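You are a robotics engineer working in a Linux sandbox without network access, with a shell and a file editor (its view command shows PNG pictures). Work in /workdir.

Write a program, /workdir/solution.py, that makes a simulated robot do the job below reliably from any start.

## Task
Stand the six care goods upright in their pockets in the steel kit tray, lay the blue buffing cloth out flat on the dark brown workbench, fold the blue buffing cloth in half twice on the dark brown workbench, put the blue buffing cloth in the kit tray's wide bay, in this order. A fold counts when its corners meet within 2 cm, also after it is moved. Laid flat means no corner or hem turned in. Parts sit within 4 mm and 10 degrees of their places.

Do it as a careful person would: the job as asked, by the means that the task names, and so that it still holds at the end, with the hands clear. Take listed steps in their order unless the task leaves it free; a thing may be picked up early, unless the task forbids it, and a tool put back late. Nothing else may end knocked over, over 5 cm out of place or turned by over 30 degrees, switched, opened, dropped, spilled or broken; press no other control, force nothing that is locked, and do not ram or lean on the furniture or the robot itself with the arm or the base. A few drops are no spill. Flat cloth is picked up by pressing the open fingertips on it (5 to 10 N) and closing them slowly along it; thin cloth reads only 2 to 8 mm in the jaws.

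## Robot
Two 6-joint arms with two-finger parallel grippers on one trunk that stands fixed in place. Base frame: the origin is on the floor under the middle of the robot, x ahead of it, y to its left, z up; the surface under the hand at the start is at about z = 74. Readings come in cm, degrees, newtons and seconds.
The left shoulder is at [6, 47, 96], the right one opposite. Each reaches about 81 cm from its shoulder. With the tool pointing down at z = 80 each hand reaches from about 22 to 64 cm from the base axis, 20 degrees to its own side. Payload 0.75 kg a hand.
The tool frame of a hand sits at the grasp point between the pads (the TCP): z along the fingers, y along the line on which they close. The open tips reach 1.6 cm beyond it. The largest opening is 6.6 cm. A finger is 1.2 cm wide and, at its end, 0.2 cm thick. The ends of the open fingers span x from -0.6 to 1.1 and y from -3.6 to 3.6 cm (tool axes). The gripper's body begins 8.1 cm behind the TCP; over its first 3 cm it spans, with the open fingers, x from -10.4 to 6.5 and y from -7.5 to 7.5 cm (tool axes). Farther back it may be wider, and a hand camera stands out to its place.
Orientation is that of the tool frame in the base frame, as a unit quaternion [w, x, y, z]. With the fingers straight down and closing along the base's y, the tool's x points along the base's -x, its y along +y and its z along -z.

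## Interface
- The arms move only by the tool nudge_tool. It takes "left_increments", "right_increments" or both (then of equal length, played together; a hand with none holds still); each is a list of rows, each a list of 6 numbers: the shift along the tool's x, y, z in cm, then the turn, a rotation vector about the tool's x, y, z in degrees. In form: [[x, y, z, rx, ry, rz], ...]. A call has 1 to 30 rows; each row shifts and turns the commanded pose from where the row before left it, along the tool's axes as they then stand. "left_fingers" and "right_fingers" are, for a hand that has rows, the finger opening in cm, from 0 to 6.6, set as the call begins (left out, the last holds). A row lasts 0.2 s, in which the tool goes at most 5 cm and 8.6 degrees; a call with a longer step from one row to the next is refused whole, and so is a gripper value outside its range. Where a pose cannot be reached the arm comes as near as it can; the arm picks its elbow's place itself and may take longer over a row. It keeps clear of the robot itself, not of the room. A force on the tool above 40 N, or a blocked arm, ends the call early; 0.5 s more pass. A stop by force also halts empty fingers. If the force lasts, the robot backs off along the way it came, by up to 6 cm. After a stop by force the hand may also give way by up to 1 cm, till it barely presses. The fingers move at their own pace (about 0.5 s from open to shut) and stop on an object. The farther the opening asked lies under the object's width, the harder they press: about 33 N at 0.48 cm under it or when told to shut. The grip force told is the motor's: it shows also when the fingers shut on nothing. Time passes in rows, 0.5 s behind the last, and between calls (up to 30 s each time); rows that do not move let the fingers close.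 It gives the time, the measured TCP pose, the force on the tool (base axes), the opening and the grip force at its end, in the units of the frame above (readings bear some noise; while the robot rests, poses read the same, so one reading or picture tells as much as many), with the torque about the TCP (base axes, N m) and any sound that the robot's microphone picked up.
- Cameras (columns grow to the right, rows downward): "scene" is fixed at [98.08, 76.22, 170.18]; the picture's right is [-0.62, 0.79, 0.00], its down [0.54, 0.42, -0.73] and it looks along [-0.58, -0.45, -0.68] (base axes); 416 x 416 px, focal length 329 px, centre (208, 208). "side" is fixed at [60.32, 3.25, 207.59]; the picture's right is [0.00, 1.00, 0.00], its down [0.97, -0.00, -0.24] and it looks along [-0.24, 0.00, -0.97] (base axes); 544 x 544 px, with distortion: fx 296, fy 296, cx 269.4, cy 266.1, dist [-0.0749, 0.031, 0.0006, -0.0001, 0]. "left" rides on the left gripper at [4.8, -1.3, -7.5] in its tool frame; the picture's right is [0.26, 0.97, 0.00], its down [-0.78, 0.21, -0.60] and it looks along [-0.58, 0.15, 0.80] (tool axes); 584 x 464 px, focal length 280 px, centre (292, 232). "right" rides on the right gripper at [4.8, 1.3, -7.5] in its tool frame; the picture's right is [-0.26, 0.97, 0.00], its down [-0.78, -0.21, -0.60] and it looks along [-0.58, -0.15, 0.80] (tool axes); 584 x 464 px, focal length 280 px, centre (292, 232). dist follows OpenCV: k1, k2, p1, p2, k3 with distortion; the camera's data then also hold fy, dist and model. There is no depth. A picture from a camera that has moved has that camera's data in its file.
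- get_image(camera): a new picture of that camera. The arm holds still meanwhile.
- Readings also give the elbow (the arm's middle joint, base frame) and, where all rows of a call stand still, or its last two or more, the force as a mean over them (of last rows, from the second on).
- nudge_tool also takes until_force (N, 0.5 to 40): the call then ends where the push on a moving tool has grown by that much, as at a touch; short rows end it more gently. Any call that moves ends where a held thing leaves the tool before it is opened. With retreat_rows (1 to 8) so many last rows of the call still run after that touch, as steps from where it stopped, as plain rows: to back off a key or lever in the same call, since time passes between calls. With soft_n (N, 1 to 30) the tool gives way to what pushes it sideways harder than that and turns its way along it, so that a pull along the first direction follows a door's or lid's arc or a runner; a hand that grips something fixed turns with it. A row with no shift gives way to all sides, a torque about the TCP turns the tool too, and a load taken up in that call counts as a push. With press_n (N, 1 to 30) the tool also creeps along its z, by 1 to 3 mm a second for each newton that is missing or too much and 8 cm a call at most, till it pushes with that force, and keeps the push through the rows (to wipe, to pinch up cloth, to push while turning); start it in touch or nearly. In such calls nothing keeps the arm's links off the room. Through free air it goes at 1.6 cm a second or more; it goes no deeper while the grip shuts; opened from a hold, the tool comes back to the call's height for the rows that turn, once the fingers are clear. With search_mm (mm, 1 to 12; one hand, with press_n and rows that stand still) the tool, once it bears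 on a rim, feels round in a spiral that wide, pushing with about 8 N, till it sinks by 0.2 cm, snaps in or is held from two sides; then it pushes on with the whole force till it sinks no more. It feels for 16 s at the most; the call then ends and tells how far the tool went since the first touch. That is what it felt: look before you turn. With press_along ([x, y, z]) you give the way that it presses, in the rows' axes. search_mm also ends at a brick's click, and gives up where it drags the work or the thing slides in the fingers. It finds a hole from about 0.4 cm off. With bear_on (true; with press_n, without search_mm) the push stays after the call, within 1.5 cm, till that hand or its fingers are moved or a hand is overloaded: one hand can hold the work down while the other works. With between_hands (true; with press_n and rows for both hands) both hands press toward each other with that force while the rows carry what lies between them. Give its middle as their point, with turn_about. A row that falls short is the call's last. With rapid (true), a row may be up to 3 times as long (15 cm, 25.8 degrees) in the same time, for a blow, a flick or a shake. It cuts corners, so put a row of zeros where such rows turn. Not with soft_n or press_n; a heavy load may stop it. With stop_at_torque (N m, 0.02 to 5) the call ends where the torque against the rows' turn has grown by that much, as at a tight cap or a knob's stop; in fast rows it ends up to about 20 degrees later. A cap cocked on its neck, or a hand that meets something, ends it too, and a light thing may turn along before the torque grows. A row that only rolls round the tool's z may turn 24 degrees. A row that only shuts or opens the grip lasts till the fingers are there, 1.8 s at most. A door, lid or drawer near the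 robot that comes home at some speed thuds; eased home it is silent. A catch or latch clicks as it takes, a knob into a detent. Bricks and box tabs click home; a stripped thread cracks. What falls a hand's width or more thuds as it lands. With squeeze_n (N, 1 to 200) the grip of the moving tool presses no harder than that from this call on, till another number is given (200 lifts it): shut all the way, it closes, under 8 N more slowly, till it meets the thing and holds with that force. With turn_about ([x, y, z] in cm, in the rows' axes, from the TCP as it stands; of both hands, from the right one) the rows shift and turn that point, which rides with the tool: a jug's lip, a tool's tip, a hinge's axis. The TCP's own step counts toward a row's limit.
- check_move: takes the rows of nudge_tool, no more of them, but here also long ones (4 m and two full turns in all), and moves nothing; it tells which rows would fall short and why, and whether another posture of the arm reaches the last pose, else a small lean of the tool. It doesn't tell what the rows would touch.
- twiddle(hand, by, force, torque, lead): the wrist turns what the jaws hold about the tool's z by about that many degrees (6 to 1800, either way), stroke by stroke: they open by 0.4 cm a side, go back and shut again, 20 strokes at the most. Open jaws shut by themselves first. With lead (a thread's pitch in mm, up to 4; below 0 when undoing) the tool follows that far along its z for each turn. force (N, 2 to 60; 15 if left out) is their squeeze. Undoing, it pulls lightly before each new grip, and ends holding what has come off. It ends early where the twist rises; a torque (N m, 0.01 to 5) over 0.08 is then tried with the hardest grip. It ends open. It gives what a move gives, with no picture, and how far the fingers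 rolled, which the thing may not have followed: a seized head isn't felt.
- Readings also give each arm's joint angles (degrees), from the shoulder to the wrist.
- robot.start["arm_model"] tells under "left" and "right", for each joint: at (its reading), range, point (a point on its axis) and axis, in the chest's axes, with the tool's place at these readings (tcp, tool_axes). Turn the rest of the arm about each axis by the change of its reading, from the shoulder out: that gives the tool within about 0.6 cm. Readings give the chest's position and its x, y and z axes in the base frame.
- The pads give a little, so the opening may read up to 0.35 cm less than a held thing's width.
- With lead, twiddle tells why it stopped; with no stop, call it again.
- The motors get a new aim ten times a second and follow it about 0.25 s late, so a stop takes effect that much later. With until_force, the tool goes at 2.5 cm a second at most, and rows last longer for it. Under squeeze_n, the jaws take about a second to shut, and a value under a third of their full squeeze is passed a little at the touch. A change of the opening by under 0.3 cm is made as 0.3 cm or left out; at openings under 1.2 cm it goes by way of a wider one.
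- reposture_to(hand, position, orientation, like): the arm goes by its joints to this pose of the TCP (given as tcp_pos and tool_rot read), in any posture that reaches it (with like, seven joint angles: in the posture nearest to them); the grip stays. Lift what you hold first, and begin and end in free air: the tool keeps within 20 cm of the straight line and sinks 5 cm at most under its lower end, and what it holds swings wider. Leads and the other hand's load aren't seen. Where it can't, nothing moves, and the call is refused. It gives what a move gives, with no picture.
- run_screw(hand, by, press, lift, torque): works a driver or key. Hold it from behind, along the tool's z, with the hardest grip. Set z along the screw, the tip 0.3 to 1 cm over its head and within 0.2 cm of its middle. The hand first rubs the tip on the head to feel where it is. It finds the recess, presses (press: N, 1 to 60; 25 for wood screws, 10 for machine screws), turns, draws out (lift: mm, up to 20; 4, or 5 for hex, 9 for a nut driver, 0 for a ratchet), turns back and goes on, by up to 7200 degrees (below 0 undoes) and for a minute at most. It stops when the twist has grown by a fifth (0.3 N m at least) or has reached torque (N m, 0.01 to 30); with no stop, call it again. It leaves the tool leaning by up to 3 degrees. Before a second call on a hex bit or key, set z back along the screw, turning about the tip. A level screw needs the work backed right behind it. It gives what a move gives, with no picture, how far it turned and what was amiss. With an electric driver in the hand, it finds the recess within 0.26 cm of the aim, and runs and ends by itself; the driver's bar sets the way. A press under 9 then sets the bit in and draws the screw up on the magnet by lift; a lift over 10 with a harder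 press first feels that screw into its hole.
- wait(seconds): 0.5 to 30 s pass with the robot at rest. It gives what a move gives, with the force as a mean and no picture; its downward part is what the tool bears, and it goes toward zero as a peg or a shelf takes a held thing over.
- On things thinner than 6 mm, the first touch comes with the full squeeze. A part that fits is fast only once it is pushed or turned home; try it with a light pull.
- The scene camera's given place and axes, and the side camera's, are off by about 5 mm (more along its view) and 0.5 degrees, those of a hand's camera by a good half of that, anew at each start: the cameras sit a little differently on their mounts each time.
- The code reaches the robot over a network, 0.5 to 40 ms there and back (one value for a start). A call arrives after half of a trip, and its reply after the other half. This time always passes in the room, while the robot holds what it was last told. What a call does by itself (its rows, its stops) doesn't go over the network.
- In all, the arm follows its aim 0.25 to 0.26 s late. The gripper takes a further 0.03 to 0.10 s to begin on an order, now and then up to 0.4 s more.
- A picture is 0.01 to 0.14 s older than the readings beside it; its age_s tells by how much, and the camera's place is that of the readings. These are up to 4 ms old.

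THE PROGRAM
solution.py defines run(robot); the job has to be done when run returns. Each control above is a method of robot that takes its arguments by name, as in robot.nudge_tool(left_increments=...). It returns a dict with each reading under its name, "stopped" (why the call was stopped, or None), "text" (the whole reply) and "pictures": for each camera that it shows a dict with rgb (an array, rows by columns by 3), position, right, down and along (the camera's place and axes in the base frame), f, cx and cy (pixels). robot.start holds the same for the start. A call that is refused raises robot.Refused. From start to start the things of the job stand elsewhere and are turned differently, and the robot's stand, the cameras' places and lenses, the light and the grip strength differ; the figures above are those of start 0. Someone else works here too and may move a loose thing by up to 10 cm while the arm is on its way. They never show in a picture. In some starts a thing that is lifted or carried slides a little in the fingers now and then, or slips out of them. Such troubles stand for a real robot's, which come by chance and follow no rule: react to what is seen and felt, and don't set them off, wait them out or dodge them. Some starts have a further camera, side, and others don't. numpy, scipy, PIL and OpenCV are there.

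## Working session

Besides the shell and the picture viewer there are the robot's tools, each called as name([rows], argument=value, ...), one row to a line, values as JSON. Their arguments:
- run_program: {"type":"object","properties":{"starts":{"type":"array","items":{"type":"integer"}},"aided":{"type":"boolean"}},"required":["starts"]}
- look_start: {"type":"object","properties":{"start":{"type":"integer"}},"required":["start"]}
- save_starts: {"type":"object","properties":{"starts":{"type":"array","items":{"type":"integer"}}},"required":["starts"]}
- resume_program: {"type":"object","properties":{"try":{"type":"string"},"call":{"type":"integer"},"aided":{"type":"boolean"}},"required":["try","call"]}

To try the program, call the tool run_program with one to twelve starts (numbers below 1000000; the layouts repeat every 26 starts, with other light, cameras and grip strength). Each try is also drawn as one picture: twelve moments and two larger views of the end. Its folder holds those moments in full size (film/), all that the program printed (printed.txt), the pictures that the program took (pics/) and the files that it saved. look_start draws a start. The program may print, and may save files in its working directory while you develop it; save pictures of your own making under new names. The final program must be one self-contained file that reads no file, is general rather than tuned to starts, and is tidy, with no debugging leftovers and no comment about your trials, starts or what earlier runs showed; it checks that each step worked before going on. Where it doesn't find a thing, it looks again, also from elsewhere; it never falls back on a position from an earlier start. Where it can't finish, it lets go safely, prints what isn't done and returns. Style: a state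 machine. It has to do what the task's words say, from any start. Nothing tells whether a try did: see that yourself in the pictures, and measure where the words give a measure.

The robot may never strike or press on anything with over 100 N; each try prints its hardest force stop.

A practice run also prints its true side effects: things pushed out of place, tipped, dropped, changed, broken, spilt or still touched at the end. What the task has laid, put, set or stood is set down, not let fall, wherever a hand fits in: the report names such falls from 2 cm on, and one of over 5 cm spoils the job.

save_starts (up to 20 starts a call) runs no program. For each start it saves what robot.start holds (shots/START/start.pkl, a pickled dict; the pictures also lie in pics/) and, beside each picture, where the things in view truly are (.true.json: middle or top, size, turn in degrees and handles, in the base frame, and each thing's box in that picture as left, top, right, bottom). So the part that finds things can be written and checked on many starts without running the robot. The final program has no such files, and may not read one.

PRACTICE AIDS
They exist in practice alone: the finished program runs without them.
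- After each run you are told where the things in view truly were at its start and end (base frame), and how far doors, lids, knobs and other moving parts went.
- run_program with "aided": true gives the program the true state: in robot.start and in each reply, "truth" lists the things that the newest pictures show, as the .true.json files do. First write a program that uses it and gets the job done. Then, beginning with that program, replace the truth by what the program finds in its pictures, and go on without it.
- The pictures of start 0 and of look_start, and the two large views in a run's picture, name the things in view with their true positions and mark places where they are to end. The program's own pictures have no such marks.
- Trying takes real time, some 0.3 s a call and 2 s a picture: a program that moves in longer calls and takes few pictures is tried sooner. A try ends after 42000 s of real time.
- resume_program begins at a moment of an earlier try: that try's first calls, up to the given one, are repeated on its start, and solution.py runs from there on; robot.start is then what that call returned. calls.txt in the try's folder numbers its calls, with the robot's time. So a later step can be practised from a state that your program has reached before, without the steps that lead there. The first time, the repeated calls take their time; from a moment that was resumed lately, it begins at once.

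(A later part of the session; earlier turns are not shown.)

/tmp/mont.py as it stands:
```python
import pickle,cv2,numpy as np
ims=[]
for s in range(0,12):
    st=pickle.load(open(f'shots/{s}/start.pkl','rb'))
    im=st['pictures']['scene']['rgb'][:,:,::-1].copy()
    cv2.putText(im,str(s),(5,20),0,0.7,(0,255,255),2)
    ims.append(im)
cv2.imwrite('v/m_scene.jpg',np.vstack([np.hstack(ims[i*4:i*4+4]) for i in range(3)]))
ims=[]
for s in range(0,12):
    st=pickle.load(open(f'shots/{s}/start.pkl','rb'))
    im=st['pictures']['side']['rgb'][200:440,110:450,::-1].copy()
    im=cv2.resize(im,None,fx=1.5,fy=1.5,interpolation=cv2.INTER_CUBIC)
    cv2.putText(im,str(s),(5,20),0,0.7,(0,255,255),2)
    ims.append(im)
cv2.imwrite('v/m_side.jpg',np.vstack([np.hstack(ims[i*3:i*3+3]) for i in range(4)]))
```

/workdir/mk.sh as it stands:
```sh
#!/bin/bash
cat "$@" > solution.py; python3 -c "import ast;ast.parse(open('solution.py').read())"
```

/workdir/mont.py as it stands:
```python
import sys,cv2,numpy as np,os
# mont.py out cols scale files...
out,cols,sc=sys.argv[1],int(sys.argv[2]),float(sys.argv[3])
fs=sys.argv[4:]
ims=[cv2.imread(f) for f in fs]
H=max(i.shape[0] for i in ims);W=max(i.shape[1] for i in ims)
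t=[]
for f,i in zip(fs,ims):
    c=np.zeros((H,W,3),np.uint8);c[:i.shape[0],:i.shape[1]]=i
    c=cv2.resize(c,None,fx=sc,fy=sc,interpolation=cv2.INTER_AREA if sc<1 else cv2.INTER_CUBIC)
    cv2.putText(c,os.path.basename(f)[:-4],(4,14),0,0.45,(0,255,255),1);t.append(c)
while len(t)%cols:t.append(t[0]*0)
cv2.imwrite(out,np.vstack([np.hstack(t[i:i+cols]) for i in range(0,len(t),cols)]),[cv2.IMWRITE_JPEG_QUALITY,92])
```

```bash
cd /workdir && cat src/h_job.py src/dev2.py
```

```text
# ---------------------------------------------------------------- the job

# x, y, z, heading of the camera, lean
SURVEY_POSES = ((42, 20, 106, -25, 20), (40, 50, 106, 10, 20), (40, 8, 108, -90, 10), (34, 8, 108, -150, -15))
MORE_SURVEY_POSES = ((50, 35, 104, 0, 10), (36, 50, 106, -90, 0), (40, 20, 106, 90, 0), (36, 30, 106, 180, -10))
RIGHT_POSES = ((40, -12, 104, 45, 0), (36, -25, 102, -40, -10), (40, -14, 102, 140, 0), (44, -4, 100, 30, 30),
               (34, -18, 106, -110, 0))


class Job:
    """The state machine. Each state is a method that returns the next one."""

    def __init__(self, robot):
        self.body = Body(robot)
        self.left, self.right = self.body.arms
        self.calibration = self.world = self.grain = self.blank = None
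        self.transfer = self.held = None
        self.attempts = collections.Counter()

    def run(self):
        state = self.wake
        while state:
            try:
                state = state()
            except Trouble as trouble:
                state = self.recover(state, trouble)

    def attempt(self, what, limit):
        """Count a try at something; false once it has been tried too often."""
        self.attempts[what] += 1
        return self.attempts[what] <= limit

    def visit(self, arm, poses):
        """Look from those of the poses, all high above the bench, that are in reach."""
        views = []
        for x, y, z, yaw, lean in poses:
            q = arm.joints_for(Pose([x, y, z], pointing_down(yaw, lean)), np.zeros(6))
            if q is not None:
                self.body.travel(arm, q, fingers=OPEN)
                views.append(self.body.look(arm))
        return views

    # getting to know the bench and the arms

    def wake(self):
        for arm in self.body.arms:
            self.body.synchronise(arm)
        return self.find_tray

    def guess_tray(self):
        """The tray's rough place by the fixed cameras, or by the left hand's if they do not show it well."""
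        for arm in self.body.arms:
            self.body.park(arm)
        guesses = [search_tray(self.body.picture(camera)) for camera in self.body.fixed_cameras]
        if max(score for score, _ in guesses) < 0.3 or not self.attempt("tray by the fixed cameras", 2):
            self.attempts["tray by the fixed cameras"] = 0
            guesses = [search_tray(view) for view in self.visit(self.left, MORE_SURVEY_POSES)]
        return max(guesses, key=lambda guess: guess[0])[1]

    def find_tray(self):
        for arm in self.body.arms:
            arm.errors[:] = 0
        self.calibration = Calibration(self.body.arms, self.guess_tray())
        return self.calibrate_left

    def calibrate_left(self):
        """Learn the left arm's faults from how it sees the tray from several sides."""
        arm, calibration = self.left, self.calibration
        self.blank = self.body.look(arm)
        views, options, good = [self.blank], calibration.viewpoints(arm, self.blank), 0
        while good < 5:
            if not options or len(views) > good + 3:
                raise Trouble("the tray is not where it was seen")
            q, _ = options.pop(int(np.argmax([calibration.gain(arm, *option) for option in options])))
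            self.body.travel(arm, q, fingers=OPEN)
            views.append(self.body.look(arm))
            align_view(views[-1], calibration.tray)
            share, information = fit_view(views[-1], calibration.tray)
            good += share > 0.7 and calibration.add(arm, views[-1], information)
        arm.mount = fit_mount(arm, views)
        self.world = World(calibration.tray)
        return self.survey

    def calibrate_right(self):
        """Learn the right arm's faults from the bench's mottle, as the left hand's camera charted it."""
        arm = self.right
        self.body.park(self.left)
        views, good = self.visit(arm, RIGHT_POSES), 0
        for view in views:
            view.pose = arm.camera_at(view.q)[0]
            matches, information = fit_to_bench(view, self.grain)
            good += matches >= 12 and self.calibration.add(arm, view, information, of_tray=False)
        if good < 3:
            raise Trouble("the right hand's camera does not know the bench again")
        arm.mount = fit_mount(arm, views)
        self.body.park(arm)
        return self.choose

    def locate_tray(self):
        """Look at the whole tray with the empty left hand, and find it anew if it has been moved. Returns the view."""
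        arm, world = self.left, self.world
        self.body.park(self.right)
        for tries in range(4):
            places = list(itertools.islice(arm.viewpoints(world.tray.apply([STRIP / 2, 0, FOAM]), (28, 33, 38), 87), 8))
            if not places:
                break
            self.body.travel(arm, places[tries * 3 % len(places)], fingers=OPEN)
            view = self.body.look(arm)
            world.tray_touched()
            if world.track_tray(view):
                return view
            world.move_tray(search_tray(view, world.tray.p[:2] - 34, world.tray.p[:2] + 34)[1])
            world.tray_touched(3)
            if world.track_tray(view):
                return view
            world.move_tray(self.guess_tray())
        raise Trouble("the tray is not found")

    # the goods

    def seated(self, view, pocket):
        """The good that a view shows standing in a pocket, or None."""
        world, view = self.world, copy.copy(view)
        thing = world.in_pocket(pocket)
        seat, distance = thing.pose, norm(thing.middle - view.pose.p)
        for other in world.things:
            if other.pocket not in (None, pocket) and norm(other.middle - view.pose.p) < distance:
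                view.hide(other.points, 2)
        if view.shows(view.project(thing.points[thing.points[:, 2] > FOAM])).mean() < 0.5:
            return None
        thing.fit(view, np.eye(3), (0.2, 0.2, 0.4, 2, 2, 2), 0.5)
        miss = seat.twist_to(thing.pose)
        P('  seated', pocket, '%.2f %.2f' % (thing.score, thing.sharpness), miss)
        least = 0.3 if any(other.pocket == pocket and other.checked for other in world.things) else 0.62
        return thing if thing.score > least and norm(miss[:2]) < 0.7 and miss[2] < 0.6 and norm(miss[3:5]) < 9 else None

    def identify(self, views):
        """Work out from the views which goods stand in their pockets and where the others are."""
        world = self.world
        world.things = [world.in_pocket(pocket, True) for pocket in range(len(POCKETS))
                        if any(self.seated(view, pocket) for view in views)]
        for name, kind in KINDS.items():
            placed = [thing for thing in world.things if thing.kind is kind]
            lacking, loose = sum(pocket[0] == name for pocket in POCKETS) - len(placed), []
            for upright in (True, False):
                if sum(thing.score > 0.8 for thing in loose) < lacking:
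                    for level, view in itertools.product((BENCH, FLOOR, FOAM), views):
                        loose += spot(view, kind, lambda p: world.on_bench(p) and world.level_at(p) == level, level, upright)
                    loose = distinct([thing for thing in loose if thing.score > 0.6
                                      and all(norm(thing.middle - other.middle) > 3 for other in placed)], views)
            world.things += loose[:lacking]

    def survey(self):
        """Find the tray and all the goods, in their pockets or not."""
        views = [self.locate_tray()] + self.visit(self.left, SURVEY_POSES)
        if self.grain is None:
            grains = [bench_grain(view) for view in views]
            self.grain = sum(grain for grain, _ in grains) / np.maximum(sum(bare for _, bare in grains), 1)
        self.identify(views)
        if len(self.world.things) < len(POCKETS):
            views += self.visit(self.left, MORE_SURVEY_POSES)
            self.identify(views)
        self.world.chart(views)
        for t in self.world.things: P(t.kind.name, t.pocket, round(t.score, 2), t.middle, round(heading(t.pose.R[:, 0])), t.upright)
        return self.choose if self.right.mount is not self.right.given_mount else self.calibrate_right

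    def choose(self):
        loose = [thing for thing in self.world.things if thing.pocket is None and self.attempts[thing.kind.name] < 14]
        self.transfer = plan_next(self.world, self.body.arms, loose)
        if self.transfer is None:
            done = sum(thing.pocket is not None for thing in self.world.things) == len(POCKETS)
            return self.finish if done or not self.attempt("look for more goods", 2) else self.survey
        self.attempts[self.transfer.thing.kind.name] += 1
        t = self.transfer; P('PLAN', t.thing.kind.name, t.arm.side, 'lean', t.lean, 'askew', t.askew, 'width', t.width, 'pocket', t.pocket, t.thing.middle, '->', t.target.p, 'cost %.1f' % t.cost)
        return self.approach

    def approach(self):
        """Bring the open hand near the thing and look at it closely."""
        transfer, body = self.transfer, self.body
        arm, thing = transfer.arm, transfer.thing
        body.park(body.other(arm))
        body.rise(arm)
        body.travel(arm, transfer.viewpoint(self.blank), 85, transfer.wide)
        view, before = body.look(arm), thing.pose
        others = spot(view, thing.kind, lambda p: norm(p - thing.middle) < 4, thing.points[:, 2].min(), thing.upright)
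        thing.refit(view)
        P('  close look %.2f' % thing.score, before.twist_to(thing.pose), [round(o.score, 2) for o in others])
        if others and others[0].score > max(thing.score + 0.03, 0.7):
            thing.pose = others[0].pose
            return self.choose
        if thing.score < 0.55:
            raise Trouble("the %s is not where it was seen" % thing.kind.name)
        if any(arm.joints_for(tool, transfer.joints) is None for tool in transfer.way_in()):
            return self.choose
        return self.grip

    def grip(self):
        """Lower the fingers round the thing, shut them and lift it a little."""
        transfer, body = self.transfer, self.body
        arm, thing = transfer.arm, transfer.thing
        high, standoff, tool = transfer.way_in()
        body.travel(arm, arm.joints_for(high, transfer.joints), 85)
        body.move(arm, [standoff], 2.0)
        body.settle([arm], 0.4)
        view = body.look(arm)
        P('  standoff %.2f %.2f' % (view.shows(view.project(thing.points)).mean(), thing.agreement(view)))
        if view.shows(view.project(thing.points)).mean() > 0.5 and thing.agreement(view) < 0.35:
            raise Trouble("the %s is not under the hand" % thing.kind.name)
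        body.move(arm, [tool], 1.0)
        before = thing.pose
        thing.fit(body.look(arm), np.eye(3), (1, 1, 0.2, 0.3, 0.3, 5 * bool(thing.kind.symmetry) + 0.1), 0.6)
        P('  at grasp %.2f %.2f' % (thing.score, thing.sharpness), before.twist_to(thing.pose), 'tool miss', arm.tool.twist_to(thing.pose @ transfer.approach))
        if thing.score < 0.45:
            raise Trouble("the %s is not between the fingers" % thing.kind.name)
        tool = thing.pose @ transfer.approach
        if norm(arm.tool.p - tool.p) > 0.3 and arm.joints_for(tool) is not None:
            body.move(arm, [tool], 0.6, free=False)
            body.settle([arm], 0.3)
        body.fingers([arm], 0.0, squeeze_n=thing.kind.squeeze)
        P('  gripped', arm.opening, arm.grip, arm.tool.twist_to(tool))
        if not transfer.width - 0.6 < arm.opening < transfer.width + 0.5 + abs(transfer.askew) / 20:
            raise Trouble("the fingers did not close on the %s" % thing.kind.name)
        if transfer.askew:
            thing.pose = resting(thing.kind, about_z(transfer.askew) @ thing.pose.R, thing.middle[:2]).pose
            return self.release
        self.held = transfer.grasp.inverse()
        body.move(arm, [arm.tool_at(arm.goal).shifted(3.0 * UP)], 1.0, free=False)
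        self.look_at_held()
        return self.carry

    def holds(self):
        return self.held is not None and self.transfer.arm.opening > self.transfer.width - 0.7

    def look_at_held(self):
        """Measure how the thing sits in the fingers; returns the view."""
        arm, kind = self.transfer.arm, self.transfer.thing.kind
        if not self.holds():
            raise Trouble("the %s has left the fingers" % kind.name)
        view, tool = self.body.look(arm), arm.tool
        thing = Thing(kind, tool @ self.held).refit_held(view, tool)
        before = self.held
        if thing.score > 0.45:
            self.held = tool.inverse() @ thing.pose
        LOG[-1]['held'] = (kind.name, thing.pose.p, thing.pose.R)
        P('  held %.2f %.2f' % (thing.score, thing.sharpness), before.twist_to(self.held), arm.opening)
        view.hide(thing.points, 5)
        return view

    def carry(self):
        transfer = self.transfer
        arm = transfer.arm
        end = (transfer.target @ self.held.inverse()).shifted((3.6 if transfer.pocket is not None else 2.0) * UP)
        joints = arm.line(transfer.path(self.world, arm.tool_at(arm.goal), end, self.held), 2.2)
        if joints is None:
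            high = arm.joints_for(end.shifted(6 * UP), np.zeros(6))
            if high is None:
                raise Trouble("the %s hand cannot carry the %s there" % (arm.side, transfer.thing.kind.name))
            self.body.rise(arm, 90)
            self.body.travel(arm, high, 90)
            self.body.move(arm, [end], 2.0)
        else:
            self.body.follow({arm: joints})
        return self.set_down if transfer.pocket is None else self.seat

    def set_down(self):
        """Stand the held thing on the bench."""
        transfer, body = self.transfer, self.body
        arm, kind = transfer.arm, transfer.thing.kind
        self.look_at_held()
        tool = transfer.target @ self.held.inverse()
        body.move(arm, [tool.shifted(1.0 * UP)], 1.2)
        body.settle([arm], 0.3)
        body.move(arm, [tool.shifted(-0.35 * UP)], 0.4, free=False)
        transfer.thing.pose = resting(kind, transfer.target.R, (arm.tool @ self.held).apply(kind.middle)[:2]).pose
        P('  set down', (arm.tool @ self.held).p, arm.force)
        return self.release

    def seat(self):
        """Line the held thing up over its pocket by sight and ease it in, a corner first."""
        transfer, body, world = self.transfer, self.body, self.world
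        arm, place = transfer.arm, world.tray.inverse() @ transfer.target
        tool_for = lambda pose: seat @ pose @ self.held.inverse()
        straight = lambda height: tool_for(Pose(height * UP, np.eye(3)))
        height = lambda: seat.local((arm.tool @ self.held).p)[2]
        seat = transfer.target
        for tries in range(5):
            world.tray_touched(1.0 if tries else 0.5)
            sighting = world.track_tray(self.look_at_held())
            for rise in (7, 12):
                if (not sighting or sighting[1] > 0.12) and arm.joints_for(straight(rise)) is not None:
                    body.move(arm, [straight(rise)], 2.0)
                    sighting = world.track_tray(self.look_at_held()) or sighting
            if not sighting:
                raise Trouble("the tray is not where it was seen")
            seat, transfer.target = sighting[0] @ place, world.tray @ place
            entries = transfer.entries(world, self.held)
            if not entries:
                break
            above, *inward = entries[tries // 2 % len(entries)]
            body.move(arm, [tool_for(above.shifted(0.8 * UP))], 1.6)
            body.move(arm, [tool_for(above)], 0.5)
            sighting = world.track_tray(self.look_at_held()) or sighting
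            seat = sighting[0] @ place
            P('  ABOVE', len(entries), turn_of(above.R), (seat.inverse() @ arm.tool @ self.held).twist_to(above), 'doubt %.2f' % sighting[1])
            body.move(arm, [tool_for(inward[0])], 0.3, free=False)
            P('  DIP', (seat.inverse() @ arm.tool @ self.held).twist_to(inward[0]), arm.force)
            body.move(arm, [tool_for(pose) for pose in inward[1:]], 0.35, free=False)
            self.look_at_held()
            P('  UPRIGHT', (seat.inverse() @ arm.tool @ self.held).twist_to(inward[-1]), arm.force)
            if height() < 1.55 and (arm.tool @ self.held).R[2, 2] > 0.985:
                lowest = max(0.05, FOAM + 0.1 - straight(0).apply(finger_points(1, 0))[:, 2].min())
                body.move(arm, [straight(0.7), straight(min(lowest, 0.7))], 0.4, free=False)
                P('  HOME %.2f' % lowest, (seat.inverse() @ arm.tool @ self.held).p, arm.force)
                if height() < lowest + 0.6:
                    transfer.thing.pose, transfer.thing.pocket = transfer.target, transfer.pocket
                    return self.release
            body.move(arm, [arm.tool_at(arm.goal).shifted(2.4 * UP)], 0.6, free=False)
        raise Trouble("the %s does not go into its pocket" % transfer.thing.kind.name)

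    def release(self):
        """Let go and back off; what was put in a pocket is checked."""
        transfer, body = self.transfer, self.body
        arm = transfer.arm
        body.fingers([arm], transfer.wide if transfer.pocket is None else transfer.loose)
        self.held = None
        body.move(arm, [transfer.standoff(arm.tool_at(arm.goal))], 1.2, free=False)
        body.rise(arm)
        if transfer.pocket is not None:
            body.fingers([arm], OPEN)
            close = body.look(arm)
            views = (close, self.locate_tray())
            P('  TRUE', [(t['centre'], t['yaw'], t['tilt']) for t in true(transfer.thing.kind.name)], self.world.tray.p)
            if not any(self.seated(view, transfer.pocket) for view in views):
                raise Trouble("the %s does not sit in its pocket" % transfer.thing.kind.name)
            transfer.thing.checked = True
        return self.choose

    def put_aside(self):
        """Stand the held thing somewhere on the bench, to be taken anew."""
        transfer = copy.copy(self.transfer)
        arm = transfer.arm
        foot = (arm.tool @ self.held).apply(transfer.thing.kind.points)[:, 2].min()
        self.body.move(arm, [arm.tool_at(arm.goal).shifted(max(RIM + 0.4 - foot, 0) * UP)], 0.8, free=False)
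        self.look_at_held()
        transfer.thing.pose, transfer.joints = arm.tool @ self.held, arm.goal
        transfer.grasp = transfer.approach = self.held.inverse()
        transfer = plan_standing(self.world, [transfer], self.left.shoulder[:2])
        if transfer is None:
            raise Trouble("there is no place to stand the %s" % self.transfer.thing.kind.name)
        self.transfer = transfer
        return self.carry

    # when a step fails

    def recover(self, state, trouble):
        P('TROUBLE', state.__name__, trouble)
        if not self.attempt("trouble", 14):
            return None
        if self.holds():
            return self.put_aside
        return self.back_off

    def back_off(self):
        """Open the hands, lift them clear and look at everything anew."""
        self.held = None
        for arm in self.body.arms:
            if arm.tool.p[2] < 90 and self.transfer and arm is self.transfer.arm:
                self.body.fingers([arm], max(arm.opening, self.transfer.loose))
            self.body.rise(arm)
        return self.survey if self.world else self.find_tray

    def finish(self):
        P('DONE', [t.pocket for t in self.world.things])
        for arm in self.body.arms:
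            self.body.rise(arm)
            self.body.park(arm)


def run(robot):
    Job(robot).run()


import pickle, time
LOG=[]; OUT=open('out.txt','w'); T0=time.time()
np.set_printoptions(linewidth=200,suppress=True,precision=2)
class Spy:
    def __init__(s,r): s.r=r; s.start=r.start; s.Refused=r.Refused; s.clock=r.start.get('clock',0); s.truth=r.start.get('truth'); s.n=0; s.last=r.start; SPY.append(s)
    def __getattr__(s,name):
        def call(**k):
            try: r=getattr(s.r,name)(**k)
            except s.Refused as e: P('REFUSED',name,str(e)[:200]); s.n+=1; raise
            s.n+=1; s.clock=r.get('clock',s.clock); s.truth=r.get('truth',s.truth)
            if 'clock' in r: s.last=r
            extra={k:v for k,v in r.items() if k not in ('text','pictures','truth','stopped','clock','chest position','chest axes') and not k.startswith(('left_','right_')) and 'joints allow' not in k}
            if extra and name!='get_image': P('EXTRA',name,str(extra)[:400])
            if r.get('stopped'): P('STOPPED',name,r['stopped'])
            return r
        return call
SPY=[]
def P(*a): print('[%d %.0fs]'%(SPY[0].n,SPY[0].clock),*a,file=OUT,flush=True)
def true(name): return [t for t in (SPY[0].truth or []) if name in t['name']]
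_look=Body.look
def look(self,arm):
    v=_look(self,arm); v.n=SPY[0].n
    LOG.append(dict(n=SPY[0].n,side=arm.side,q=arm.q.copy(),pose=(v.pose.p,v.pose.R),mount=(arm.mount.p,arm.mount.R),opening=arm.opening,truth=SPY[0].truth,errors=arm.errors.copy(),tint=v.bench_tint))
    return v
Body.look=look
STOPS=[]
_send=Body.send
def send(self,rows,fingers=None,**o):
    b={a:a.q.copy() for a in rows}; _send(self,rows,fingers,**o)
    for a in rows: STOPS.append(dict(n=SPY[0].n,side=a.side,before=b[a],q=a.q.copy(),goal=a.goal.copy(),aim=a.aim.copy(),drift=a.drift.copy(),loads=a.loads(a.q),give=a.give.copy(),rows=len(rows[a]),force=a.force.copy()))
Body.send=send
def dump(**k): pickle.dump(dict(log=LOG,stops=STOPS,start={a:b for a,b in SPY[0].start.items() if a!='pictures'},**k),open('log.pkl','wb'))
class Saver(pickle.Pickler):
    def persistent_id(s,o):
        if isinstance(o,type) and globals().get(o.__name__) is o and o.__module__==Pose.__module__: return ('cls',o.__name__)
        if isinstance(o,Spy): return ('robot',)
        if isinstance(o,Kind): return ('kind',o.name)
class Loader(pickle.Unpickler):
    def persistent_load(s,p): return globals()[p[1]] if p[0]=='cls' else SPY[0] if p[0]=='robot' else KINDS[p[1]]
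def mark(r): return [r['clock']]+list(r['left_tcp_pos'])+list(r['right_tcp_pos'])
def keep(job,state):
    """checkpoint before a state"""
    with open('ck_%d.pkl'%SPY[0].n,'wb') as f:
        pickle.dump(dict(n=SPY[0].n,mark=mark(SPY[0].last),state=state),f)
        j=copy.copy(job); j.grain=None; j.calibration=None
        if j.blank is not None:
            j.blank=copy.copy(j.blank)
            for k in ('smooth','shade','tint','tint_bounds'): setattr(j.blank,k,None)
            j.blank.likenesses={}
        Saver(f).dump(j)
def revive():
    import glob
    m=np.array(mark(SPY[0].start)); best=[]
    for f in glob.glob('/workdir/ck/*.pkl')+glob.glob('/workdir/runs/*/ck_*.pkl'):
        h=pickle.load(open(f,'rb')); d=np.abs(np.array(h['mark'])-m); best.append((d[0]*0.05+d[1:].sum(),f))
    d,f=min(best,key=lambda b:(round(b[0],2),[-ord(c) for c in b[1]]))
    if d>1.0: f=BASE
    with open(f,'rb') as fh:
        h=pickle.load(fh); job=Loader(fh).load()
    SPY[0].n=h['n']; P('REVIVED',f,'%.2f'%d,h['state'])
    if 'clock' in SPY[0].start: job.body.note(SPY[0].start)
    if d>1.0:
        SPY[0].n=CALL
        for arm in job.body.arms: job.body.synchronise(arm)
    return job,h['state']
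BASE=CALL=None
KEEP=set()
def drive(job,state):
    while state:
        if state.__name__ in KEEP: keep(job,state.__name__)
        try: state=state()
        except Trouble as trouble: state=job.recover(state,trouble)
def main(robot):
    if 'arm_model' in robot.start:
        job=Job(robot); drive(job,job.wake)
    else:
        job,state=revive(); drive(job,getattr(job,state))
def run(robot):
    robot=Spy(robot)
    try: main(robot)
    except Exception:
        import traceback; P(traceback.format_exc()); print('EXC')
    P('real',time.time()-T0)
    dump()
```

```bash
cd /workdir && cat exp/cx.py exp/d2.py; cat variants.txt; cat show.sh; cat z.py
```

```text
# cloth experiment helpers (truth guided)
FINGERTIP = vec(0.35, 0, TIP)
def tip_pose(point, R): return Pose(point - R @ FINGERTIP, R)
def tip(arm): return arm.tool.apply(FINGERTIP)
def gtip(arm): return arm.tool_at(arm.goal).apply(FINGERTIP)
def holding(arm, point, yaw, least=0):
    out = heading(point - arm.shoulder)
    for lean in np.arange(least, 80, 1.0):
        pose = tip_pose(point, pointing_down(yaw, lean, out))
        reach = pose.apply(arm.model.wrist) - arm.shoulder
        if norm(reach) < 54: break
    return pose
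def softness(arm):
    J=arm.model.jacobian(arm.goal)[1][2]
    return float((J**2*vec(0.16,0.16,0.19,0.5,0.5,0.5)).sum()*0.573)
class X:
    def __init__(s,job):
        s.job=job; s.b=job.body; s.L,s.R=job.left,job.right; s.yaw={}
        s.b.picture('side'); t=true('steel kit tray')[0]
        s.T=Pose(job.world.tray.p-vec(*t['centre'][:2],0),np.eye(3)); P('gauge',s.T.p)
    def cloth(s,tag='',cams=('side',)):
        for c in cams: s.b.picture(c)
        t=true('blue')[0]; c=s.T.apply(np.array(t['own_corners']))
        P(tag,'open',t['lies_open'],'top',t['top_z'],c.round(1).tolist(),'sides',[round(norm(c[i]-c[i-1]),1) for i in (1,2,3,0)],'diag',round(norm(c[0]-c[2]),1),round(norm(c[1]-c[3]),1))
        s.t=t; return c
    def pinch_pose(s,arm,point,closing,free=0,quiet=False):
        best=None
        for d in sorted(range(-free,free+1,10),key=abs):
            for side in (90,-90):
                yaw=closing+d+side; out=heading(point-arm.shoulder)
                for lean in range(0,50,4):
                    lean*=np.sign(np.cos(np.radians(yaw-out)))
                    pose=tip_pose(point,pointing_down(yaw,lean)); q=arm.joints_for(pose,np.zeros(6))
                    if q is not None and q[2]>28 and q[1]<67 and arm.joints_for(pose.shifted(8*UP),q) is not None:
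                        cost=abs(lean)+abs(d)/2+abs(wrap(yaw-out))/10
                        if best is None or cost<best[0]: best=(cost,pose,q,yaw,lean)
                        break
        s.yaw[arm]=best[3]
        if not quiet: P('  pinch pose',arm.side,point,'yaw',round(best[3]),'lean',best[4])
        return best[1:3]
    def pinch(s,what,opening=3.5,force=8.0,squeeze=60,look=True):
        """what: {arm:(point,closing,free)}"""
        b=s.b; poses={}
        for arm,(point,closing,free) in what.items():
            pose,q=s.pinch_pose(arm,vec(*point[:2],BENCH),closing,free); poses[arm]=pose
            b.rise(arm,80); b.travel(arm,arm.joints_for(pose.shifted(8*UP),q),81,opening)
        b.move_both({a:[p.shifted(1.5*UP)] for a,p in poses.items()},2.0)
        b.settle(list(poses),0.3)
        soft={a:softness(a) for a in poses}; depth={a:force*soft[a]-0.2 for a in poses}
        b.move_both({a:[p.shifted(-depth[a]*UP)] for a,p in poses.items()},0.5,free=False)
        for k in range(2):
            if all(abs(a.force[2]-force)<3 for a in poses): break
            P('  adjust',[(a.side,a.force[2],round(soft[a],3),tip(a)[2].round(2)) for a in poses])
            for a in poses: depth[a]+=(force-a.force[2])*soft[a]*0.8*(abs(a.force[2]-force)>2)
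            b.move_both({a:[p.shifted(-depth[a]*UP)] for a,p in poses.items()},0.5,free=False)
        for a in poses:
            P('  pressed',a.side,tip(a),a.force)
            if look: b.look(a)
        b.send({a:[[0.0]*6] for a in poses},0.0,squeeze_n=squeeze)
        for a in poses: P('  shut',a.side,tip(a),a.force,a.opening,a.grip)
        b.move_both({a:[p.shifted(2.5*UP)] for a,p in poses.items()},0.8,free=False)
        for a in poses:
            P('  lifted',a.side,tip(a),a.force,a.opening,a.grip)
            if look: b.look(a)
    def go(s,paths,step=3.0,yaws=None,least=0,free=False):
        """paths: {arm:[tip points]}"""
        poses={}
        n=None
        for arm,pts in paths.items():
            pts=[gtip(arm)]+[np.array(p,float) for p in pts]; y0=s.yaw[arm]; y1=(yaws or {}).get(arm,y0); y1=y0+wrap(y1-y0)
            fine=[a+(b-a)*t for a,b in zip(pts,pts[1:]) for t in ((0.34,0.67,1) if len(pts)<5 else (1,))]
            poses[arm]=[holding(arm,p,y0+(y1-y0)*(i+1)/len(fine),least) for i,p in enumerate(fine)]; s.yaw[arm]=y1
        s.b.move_both(poses,step,free=free)
        P('  at',*[(a.side,tip(a).round(1).tolist(),(tip(a)-gtip(a)).round(1).tolist(),a.force.tolist(),a.opening,a.grip) for a in paths])
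    def drop(s,arms,opening=3.0,up=8):
        s.b.fingers(arms,opening)
        s.b.move_both({a:[a.tool_at(a.goal).shifted(up*UP)] for a in arms},2.0,free=False)
    def overview(s,arm,point,d=(34,38,42,46)):
        s.b.rise(arm); s.b.travel(arm,next(arm.viewpoints(vec(*point[:2],BENCH),d)),fingers=OPEN); return s.b.look(arm)
def trial(x,what,opening=4.0,force=8.0,squeeze=60,roll=0.0,steps=None,look=False,tag=''):
    b=x.b; poses={}
    for arm,(point,closing) in what.items():
        pose,q=x.pinch_pose(arm,vec(*point[:2],BENCH),closing,0,quiet=True)
        poses[arm]=tip_pose(vec(*point[:2],BENCH),pose.R@turn((roll,0,0)))
        if norm(arm.tool.p-pose.p)>14 or norm(turn_of(arm.tool.R@pose.R.T))>40: b.travel(arm,arm.joints_for(pose.shifted(5*UP),q),78,opening)
    b.move_both({a:[p.shifted(3*UP),p.shifted(1.0*UP)] for a,p in poses.items()},2.5,fingers=opening)
    b.move_both({a:[p.shifted(-(force*softness(a)*0.8-0.2)*UP)] for a,p in poses.items()},0.5,free=False)
    info={a:'F %.0f z %.2f roll %.1f M %.2f'%(a.force[2],tip(a)[2],np.degrees(a.tool.R[2,1]),np.array(SPY[0].last[a.side+'_moment'])@a.tool.R[:,0]) for a in poses}
    if look:
        for a in poses: b.look(a)
    t0=SPY[0].clock
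    try:
        for o in steps or [0.0]: b.send({a:[[0.0]*6] for a in poses},o,squeeze_n=squeeze)
    except Slip as e: P('slip in closing',str(e)[:60])
    for a in poses: info[a]+=' shut %.2f/%.0f in %.1fs'%(a.opening,a.grip,SPY[0].clock-t0)
    try: b.move_both({a:[p.shifted(2.5*UP)] for a,p in poses.items()},1.0,free=False)
    except Slip as e: P('slip',str(e)[:40])
    for a in poses:
        n=b.look(a).n if look else 0
        P('TRIAL',tag,'o',opening,a.side,info[a],'lifted %.2f/%.0f'%(a.opening,a.grip),n)
    try: b.move_both({a:[p.shifted(0.8*UP)] for a,p in poses.items()},1.5,free=False)
    except Slip as e: P('slip',str(e)[:40])
    b.send({a:[[0.0]*6] for a in poses},opening)
    b.move_both({a:[p.shifted(3*UP)] for a,p in poses.items()},2.5,free=False)
def main(robot):
    job,state=revive(); experiment(job)
def drag_lay(x,yc,w,far,near,h,step=2.0):
    L,R=x.L,x.R
    x.go({L:[(far,yc+w/2,74+h+3)],R:[(far,yc-w/2,74+h+3)]}); x.b.wait(1.0)
    path=[(far+(near-far)*t,75.2+(h+1.8)*(1-t)) for t in np.linspace(0,1,8)[1:]]
    e=[0]*(len(path)-2)+[0.4,0.8]
    x.go({L:[(a,yc+w/2-k,z) for (a,z),k in zip(path,e)],R:[(a,yc-w/2+k,z) for (a,z),k in zip(path,e)]},step)
def sides(c):
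    far=sorted(sorted(c,key=lambda p:-p[0])[:2],key=lambda p:-p[1]); near=sorted(sorted(c,key=lambda p:p[0])[:2],key=lambda p:-p[1])
    v=unit((far[0]-far[1])*vec(1,1,0)); return far,near,np.cross(v,UP),v
def stretch(x,yc,w,z=106,xx=45):
    L,R=x.L,x.R
    for k in range(8):
        x.go({L:[(xx,yc+w/2,z)],R:[(xx,yc-w/2,z)]})
        lag=w-(tip(L)[1]-tip(R)[1])
        if lag>0.7: return w-lag
        w+=1.5
    return w
def arc(a,b,height,end=75.4,n=9):
    return [vec(*(a[:2]+(b[:2]-a[:2])*t),a[2]+(end-a[2])*t+height*np.sin(np.pi*t)**0.8) for t in np.linspace(0,1,n+1)[1:-1]]+[vec(*b[:2],end)]
def watch_drop(x,arms,opening=3.0):
    x.b.fingers(arms,opening)
    for up in (0,2,3,4):
        if up: x.b.move_both({a:[a.tool_at(a.goal).shifted(up*UP)] for a in arms},1.5,free=False)
        for a in arms: x.b.look(a)
        x.cloth('drop+%d'%up)
def first(x):
    L,R=x.L,x.R
    c=x.cloth('start'); m=x.T.apply(x.t['centre'])
    inside=lambda i,d=1.6: c[i]+d*unit((m-c[i])*vec(1,1,0))
    x.pinch({L:(inside(3),heading(m-c[3])+90,40),R:(inside(1),heading(m-c[1])+90,40)},look=False)
    x.go({L:[gtip(L)+12*UP,(42,10,102)],R:[gtip(R)+12*UP,(42,-20,102)]},yaws={L:-90,R:90})
def variant():
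    L=open('/workdir/variants.txt').read().strip().split('\n'); open('/workdir/variants.txt','w').write('\n'.join(L[1:]+L[:1])); P('VARIANT',L[0]); return eval('dict(%s)'%L[0])
def press(x,poses,opening,force=7):
    b=x.b
    for arm,pose in poses.items():
        if norm(arm.tool.p-pose.p)>14 or norm(turn_of(arm.tool.R@pose.R.T))>40:
            b.rise(arm,80); b.travel(arm,arm.joints_for(pose.shifted(6*UP),np.zeros(6)),79,opening)
    b.move_both({a:[p.shifted(3*UP),p.shifted(1.0*UP)] for a,p in poses.items()},2.5,fingers=opening)
    b.settle(list(poses),0.25)
    b.move_both({a:[p.shifted(-(force*softness(a)*0.8-0.2)*UP)] for a,p in poses.items()},0.5,free=False)
    P('  pressed',*[(a.side,tip(a).round(1).tolist(),a.force.tolist()) for a in poses])
def gather(x,shifts,opening,steps=(0.0,),**o):
    """close while shifting"""
    b=x.b; start={a:a.tool_at(a.goal) for a in shifts}; before=opening
    for s in steps:
        t0=SPY[0].clock; n=max(1,int(round((before-s)/0.8)))
        j={a:a.line([start[a].shifted(sh*(1-s/opening))],1,n) for a,sh in shifts.items()}
        try: b.send({a:a.rows_along(p) for a,p in j.items()},s,**o)
        except Slip as e: P('slip',str(e)[:60])
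        P('  closing',s,'%.1fs'%(SPY[0].clock-t0),*[(a.side,a.opening,a.grip,a.force.tolist()) for a in shifts]); before=s
def state_of(x,arms,tag):
    P('  '+tag,*[(a.side,tip(a).round(1).tolist(),a.force.tolist(),a.opening,a.grip) for a in arms])
def cloth_likeness(view):
    tint=view.tint-view.bench_tint.astype(np.float32); blueness=tint[...,1]-tint[...,0]
    return np.clip(np.minimum((blueness+0.3*tint[...,2]-0.42)/0.3,(blueness-0.12)/0.1)+0.5,0,1)
def see_corner(view,guess,out,z=BENCH+0.1,r=5):
    ch=Chart(guess[:2]-r,guess[:2]+r,0.08); px=view.project(ch.points(z))
    m=cv2.morphologyEx(((sample(cloth_likeness(view),px)>0.5)&view.shows(px)).astype(np.uint8),cv2.MORPH_OPEN,np.ones((3,3),np.uint8))
    n,lab,st,_=cv2.connectedComponentsWithStats(m); pts=ch.xy[lab==1+st[1:,4].argmax()]
    return vec(*pts[(pts@out[:2]).argmax()],BENCH)
def peek(x,what,back=4.5,up=5,z=BENCH+0.1):
    """what {arm:(corner,outward,yaw)}"""
    b=x.b; res={}; poses={}
    for a,(c,out,yaw) in what.items():
        for lean in range(0,50,4):
            pose=tip_pose(vec(*c[:2],BENCH+up)+back*direction(yaw)*(1-lean/60),pointing_down(yaw,lean,heading(c-a.shoulder))); q=a.joints_for(pose,np.zeros(6))
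            if q is not None and q[2]>24: break
        b.rise(a,79); b.travel(a,q,78,OPEN)
    for a,(c,out,yaw) in what.items():
        res[a]=see_corner(b.look(a),c,out,z); P('  corner',a.side,res[a],'vs truth',res[a]-c)
    return res
np.set_printoptions(legacy='1.25')
BASE='/workdir/runs/014_start1/ck_277.pkl'; CALL=317
def options(w,arm,p,u,side,rolls=(10,20)):
    hs=[Hold(arm,p,u,a*side,r,f) for r in rolls for f in (90,-90) for a in (0,20,35,50,-20)]
    return sorted([(c,i,h) for i,h in enumerate(hs) for c in [h.cost(w)] if c<1e9])[:6]
def result(x,tag):
    c=x.cloth(tag); P('RESULT',tag,np.sort([norm(c[i]-c[j]) for i in range(4) for j in range(i)]).round(1)); return c
def overview(x,arm,p,d=(26,30)):
    for q in itertools.islice(arm.viewpoints(on_bench(p),d),0,1):
        x.b.travel(arm,q,fingers=OPEN); x.b.look(arm)
def cfold(x,H,w,ends,length,lower,E,psi,inset=2.0,low=1.2,back=0.8,tag='',brush=2.0,bulge=0.5):
    """ends: [(A,B,outward)] candidates; lower: fn(c)->lower corners"""
    L,R,b=x.L,x.R,x.b; cands=[]; n=direction(psi)
    for A,B,u in ends:
        t=unit(flat(B-A)); side=np.sign(np.cross(u,-t)[2])
        for (p,s),(q,s2) in itertools.permutations(((A+inset*t,side),(B-inset*t,-side))):
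            for (a,_,h),(g,_,j) in itertools.product(options(w,L,p,u,s),options(w,R,q,u,s2)):
                ap=arms_apart({L:h.joints,R:j.joints})
                if ap>1.5: cands.append((a+g+max(4-ap,0),len(cands),h,j))
    for cost,_,h,j in sorted(cands)[:30]:
        C=Carry([h,j]); ang=wrap(psi+90-heading(h.point-j.point)); s=C.span; half=length/2
        at=lambda d,z,E=E:vec(*(E+d*n)[:2],BENCH+z,ang,s)
        st=[vec(*C.middle[:2],BENCH+9,0,s),vec(*C.middle[:2],BENCH+length*0.7,0,s),at(-2,length+2.5),at(1.5+brush,length-1.5),at(half+2+brush,half-1)]
        ok=C.passable(w,st+[at(0,low)]); P('cand',round(cost,1),[(k.point.round().tolist(),k.askew,k.lean,k.joints.round().tolist()) for k in (h,j)],'turn',round(ang),ok)
        if ok: break
    H.approach(C.holds)
    for k in C.holds: H.take(k); b.look(k.arm)
    H.carry(C,st[:3]); b.wait(1.0); x.cloth('hang',('side','scene')); P('lag',C.station[4]-norm(tip(L)-tip(R)))
    H.carry(C,st[3:],2.0); c=x.cloth('half way'); lo=lower(c); vs={a:b.look(a) for a in (L,R)}
    tt=direction(psi+90); lo=sorted(lo,key=lambda p:-p@tt); seen=[]
    for a,p,sg in zip((L,R),lo,(1,-1)):
        try: seen.append(see_corner(vs[a],p,unit(sg*tt-n),r=4)); P('  seen',a.side,seen[-1]-p)
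        except Exception as e: seen.append(p); P('  not seen',a.side)
    E2=(seen[0]+seen[1])/2; ang2=ang+wrap(heading(seen[0]-seen[1])-psi-90); n2=direction(psi+ang2-ang); far=(C.station[:3]-E2)@n2; top=C.station[2]-BENCH
    way=[]
    for f in np.linspace(0,1,7)[1:]:
        d=(1-f)*(1-bulge)+bulge*(1-np.sin(f*np.pi/2)); z=(1-f)*(1-bulge)+bulge*np.cos(f*np.pi/2)
        way.append(vec(*(E2+(back+d*(far-back))*n2)[:2],BENCH+low+z*(top-low),ang2+(ang-ang2)*(1-f),s))
    H.carry(C,way,1.6); b.settle(C.arms,0.3,2); P('  tips',*[(tip(a)-gtip(a)).round(1).tolist() for a in C.arms]); result(x,'down'); b.look(L); b.look(R)
    H.let_go(C,2.0); c=result(x,tag); b.park(R); overview(x,L,E2+n2*half/2,(30,34)); return c
def experiment(job):
    x=X(job); L,R=x.L,x.R; b=x.b; w=job.world; w.to_cloth=distance_chart(w.bare&False); H=Hands(b); k=variant()
    for a in (L,R): b.rise(a,82)
    b.send({a:[[0.0]*6] for a in (L,R)},4.0,squeeze_n=200)
    if k.pop('first',1):
        c=x.cloth('flat')+vec(0,0.3,0); m=c.mean(0); pairs=((0,1),(2,3))
        ends=[(c[i],c[j],unit(flat((c[i]+c[j])/2-m))) for i,j in pairs]
        cfold(x,H,w,ends,38.5,lambda c:c[np.argsort(c[:,2])[:2]],vec(*k.pop('E1',(29,-8)),0),0,tag='one',**k); keep(job,'half')
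    k.pop('E1',0)
    c=x.cloth('half')+vec(0,0.3,0); A,B=(c[0]+c[3])/2,(c[1]+c[2])/2; t=unit(flat(B-A)); n=np.cross(t,UP); n*=np.sign(n@(x.T.apply(x.t['centre'])-A))
    ends=[(A,A+19.0*n,-t),(B,B+19.0*n,t)]
    def lower(c):
        p=c[np.argsort(c[:,2])[:2]].mean(0); held=c[np.argsort(c[:,2])[2:]].mean(0)
        return [p,p+19.0*vec(0,np.sign((gtip(L)+gtip(R))[1]/2-held[1]),0)]
    cfold(x,H,w,ends,29.2,lower,vec(29,-4,0),0,tag='two',**k); keep(job,'quarter')
low=1.2#!/bin/bash
# show.sh cols scale run... : logs + hand pictures
c=$1; s=$2; shift; shift; fs=""
for r in "$@"; do d=$(ls -d runs/${r}_start*); tail -n +3 $d/out.txt | sed 's/ sides.*//' | grep -v '^\[.*\] real' | cut -c1-200; fs="$fs $(ls $d/pics/*_left.png $d/pics/*_right.png 2>/dev/null | sort -t/ -k4 -V | tail -${N:-99})"; done
python3 mont.py v/a.jpg $c $s $fs
import sys,cv2,glob,numpy as np,os
# z.py cols x0 x1 y0 y1 scale files
cols,x0,x1,y0,y1=map(int,sys.argv[1:6]); k=float(sys.argv[6]); ims=[]
for f in sys.argv[7:]:
    im=cv2.imread(f)[y0:y1,x0:x1]; im=cv2.resize((255*(im/255.)**0.8).astype(np.uint8),None,fx=k,fy=k,interpolation=cv2.INTER_CUBIC)
    cv2.putText(im,f.split('/')[1][:3]+' '+os.path.basename(f)[:-4],(4,14),0,0.5,(0,255,255),1); ims.append(im)
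while len(ims)%cols: ims.append(ims[0]*0)
cv2.imwrite('v/a.jpg',np.vstack([np.hstack(ims[i:i+cols]) for i in range(0,len(ims),cols)]),[1,90])
```

```bash
cd /workdir && sed -i 's/CALL=317/CALL=349/' exp/d2.py && echo "first=0,low=1.2" > variants.txt && ./mk.sh src/[a-h]_*.py src/dev2.py exp/cx.py exp/d2.py && ls runs | tail -5
```

```text
040_start1
041_start1
042_start1
043_start1
044_start1
```

resume_program(try="035_start1", call=349, aided=true)

```text
start 1: the program ran to its end; ended at 472 s after 3 calls; force stops 0; side effects: none; picture: runs/045_start1/film.png
truly, at the start (base frame, cm): steel kit tray middle [37.1, 32.0, 75.4], turned -91.0 degrees; polish bottle middle [59.5, 35.2, 78.4], turned -171.0 degrees; wax jar middle [62.9, 8.6, 76.0], turned -174.0 degrees; buffing bar middle [72.6, 32.4, 77.1], turned -46.0 degrees; buffing bar middle [60.2, 19.6, 77.1], turned 83.0 degrees; scouring block middle [75.7, 38.5, 76.3], turned 22.0 degrees; hand brush middle [60.2, 27.6, 76.5], turned -128.0 degrees; blue buffing cloth middle [47.2, -7.3, 76.7], its own corners [[48.4, -13.6, 74.2], [57.3, -13.3, 74.1], [50.3, -12.5, 79.3], [38.9, 1.7, 74.1]], 17% lying open; dark brown workbench top [60.0, -30.5, 74.0], turned -90.0 degrees; kit tray's wide bay top [37.0, 28.5, 74.4], turned -91.0 degrees
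truly, at the end (base frame, cm): steel kit tray middle [37.2, 31.9, 75.4], turned -92.0 degrees; polish bottle middle [28.0, 41.8, 78.8], turned -169.0 degrees; wax jar middle [33.4, 41.6, 76.4], turned -125.0 degrees; buffing bar middle [38.8, 43.3, 77.5], turned -92.0 degrees; buffing bar middle [38.7, 39.5, 77.5], turned 89.0 degrees; scouring block middle [42.9, 41.4, 76.7], turned 88.0 degrees; hand brush middle [47.3, 41.2, 76.9], turned -92.0 degrees; blue buffing cloth middle [42.6, -10.0, 74.2], its own corners [[60.0, -9.5, 74.3], [34.5, 5.6, 74.8], [33.3, 4.3, 74.6], [59.2, -8.8, 74.3]], 50% lying open; dark brown workbench top [60.0, -30.5, 74.0], turned -90.0 degrees; kit tray's wide bay top [37.1, 28.4, 74.4], turned -92.0 degrees; washer middle [70.8, -34.7, 76.0], turned -90.0 degrees; sleeve nut middle [72.8, -32.5, 76.3], turned 36.0 degrees; washer middle [73.0, -36.3, 76.8], turned -90.0 degrees; sleeve nut middle [74.6, -31.7, 76.4], turned -83.0 degrees; wide washer middle [72.2, -39.5, 76.6], turned -88.0 degrees; washer middle [71.2, -42.3, 76.0], turned -90.0 degrees
EXC
```

```bash
cd /workdir && cut -c1-220 runs/045_start1/out.txt | tail -20
```

```text
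[349 472s] REVIVED /workdir/runs/035_start1/ck_349.pkl 0.15 half
[350 472s] gauge [-0.36 -0.27  0.  ]
[350 472s] VARIANT first=0,low=1.2
[352 472s] half open 0.5 top 75.5 [[59.6, -9.8, 74.3], [34.1, 5.3, 74.8], [32.9, 4.0, 74.6], [58.8, -9.1, 74.3]] sides [29.6, 1.8, 29.0, 1.1] diag 30.1 28.6
[352 472s] Traceback (most recent call last):
  File "solution.py", line 2251, in run
    try: main(robot)
         ~~~~^^^^^^^
  File "solution.py", line 2361, in main
    job,state=revive(); experiment(job)
                        ~~~~~~~~~~^^^^^
  File "solution.py", line 2488, in experiment
    cfold(x,H,w,ends,29.2,lower,vec(29,-4,0),0,tag='two',**k); keep(job,'quarter')
    ~~~~~^^^^^^^^^^^^^^^^^^^^^^^^^^^^^^^^^^^^^^^^^^^^^^^^^^^^
  File "solution.py", line 2459, in cfold
    H.approach(C.holds)
               ^
UnboundLocalError: cannot access local variable 'C' where it is not associated with a value

[352 472s] real 3.3963816165924072
```

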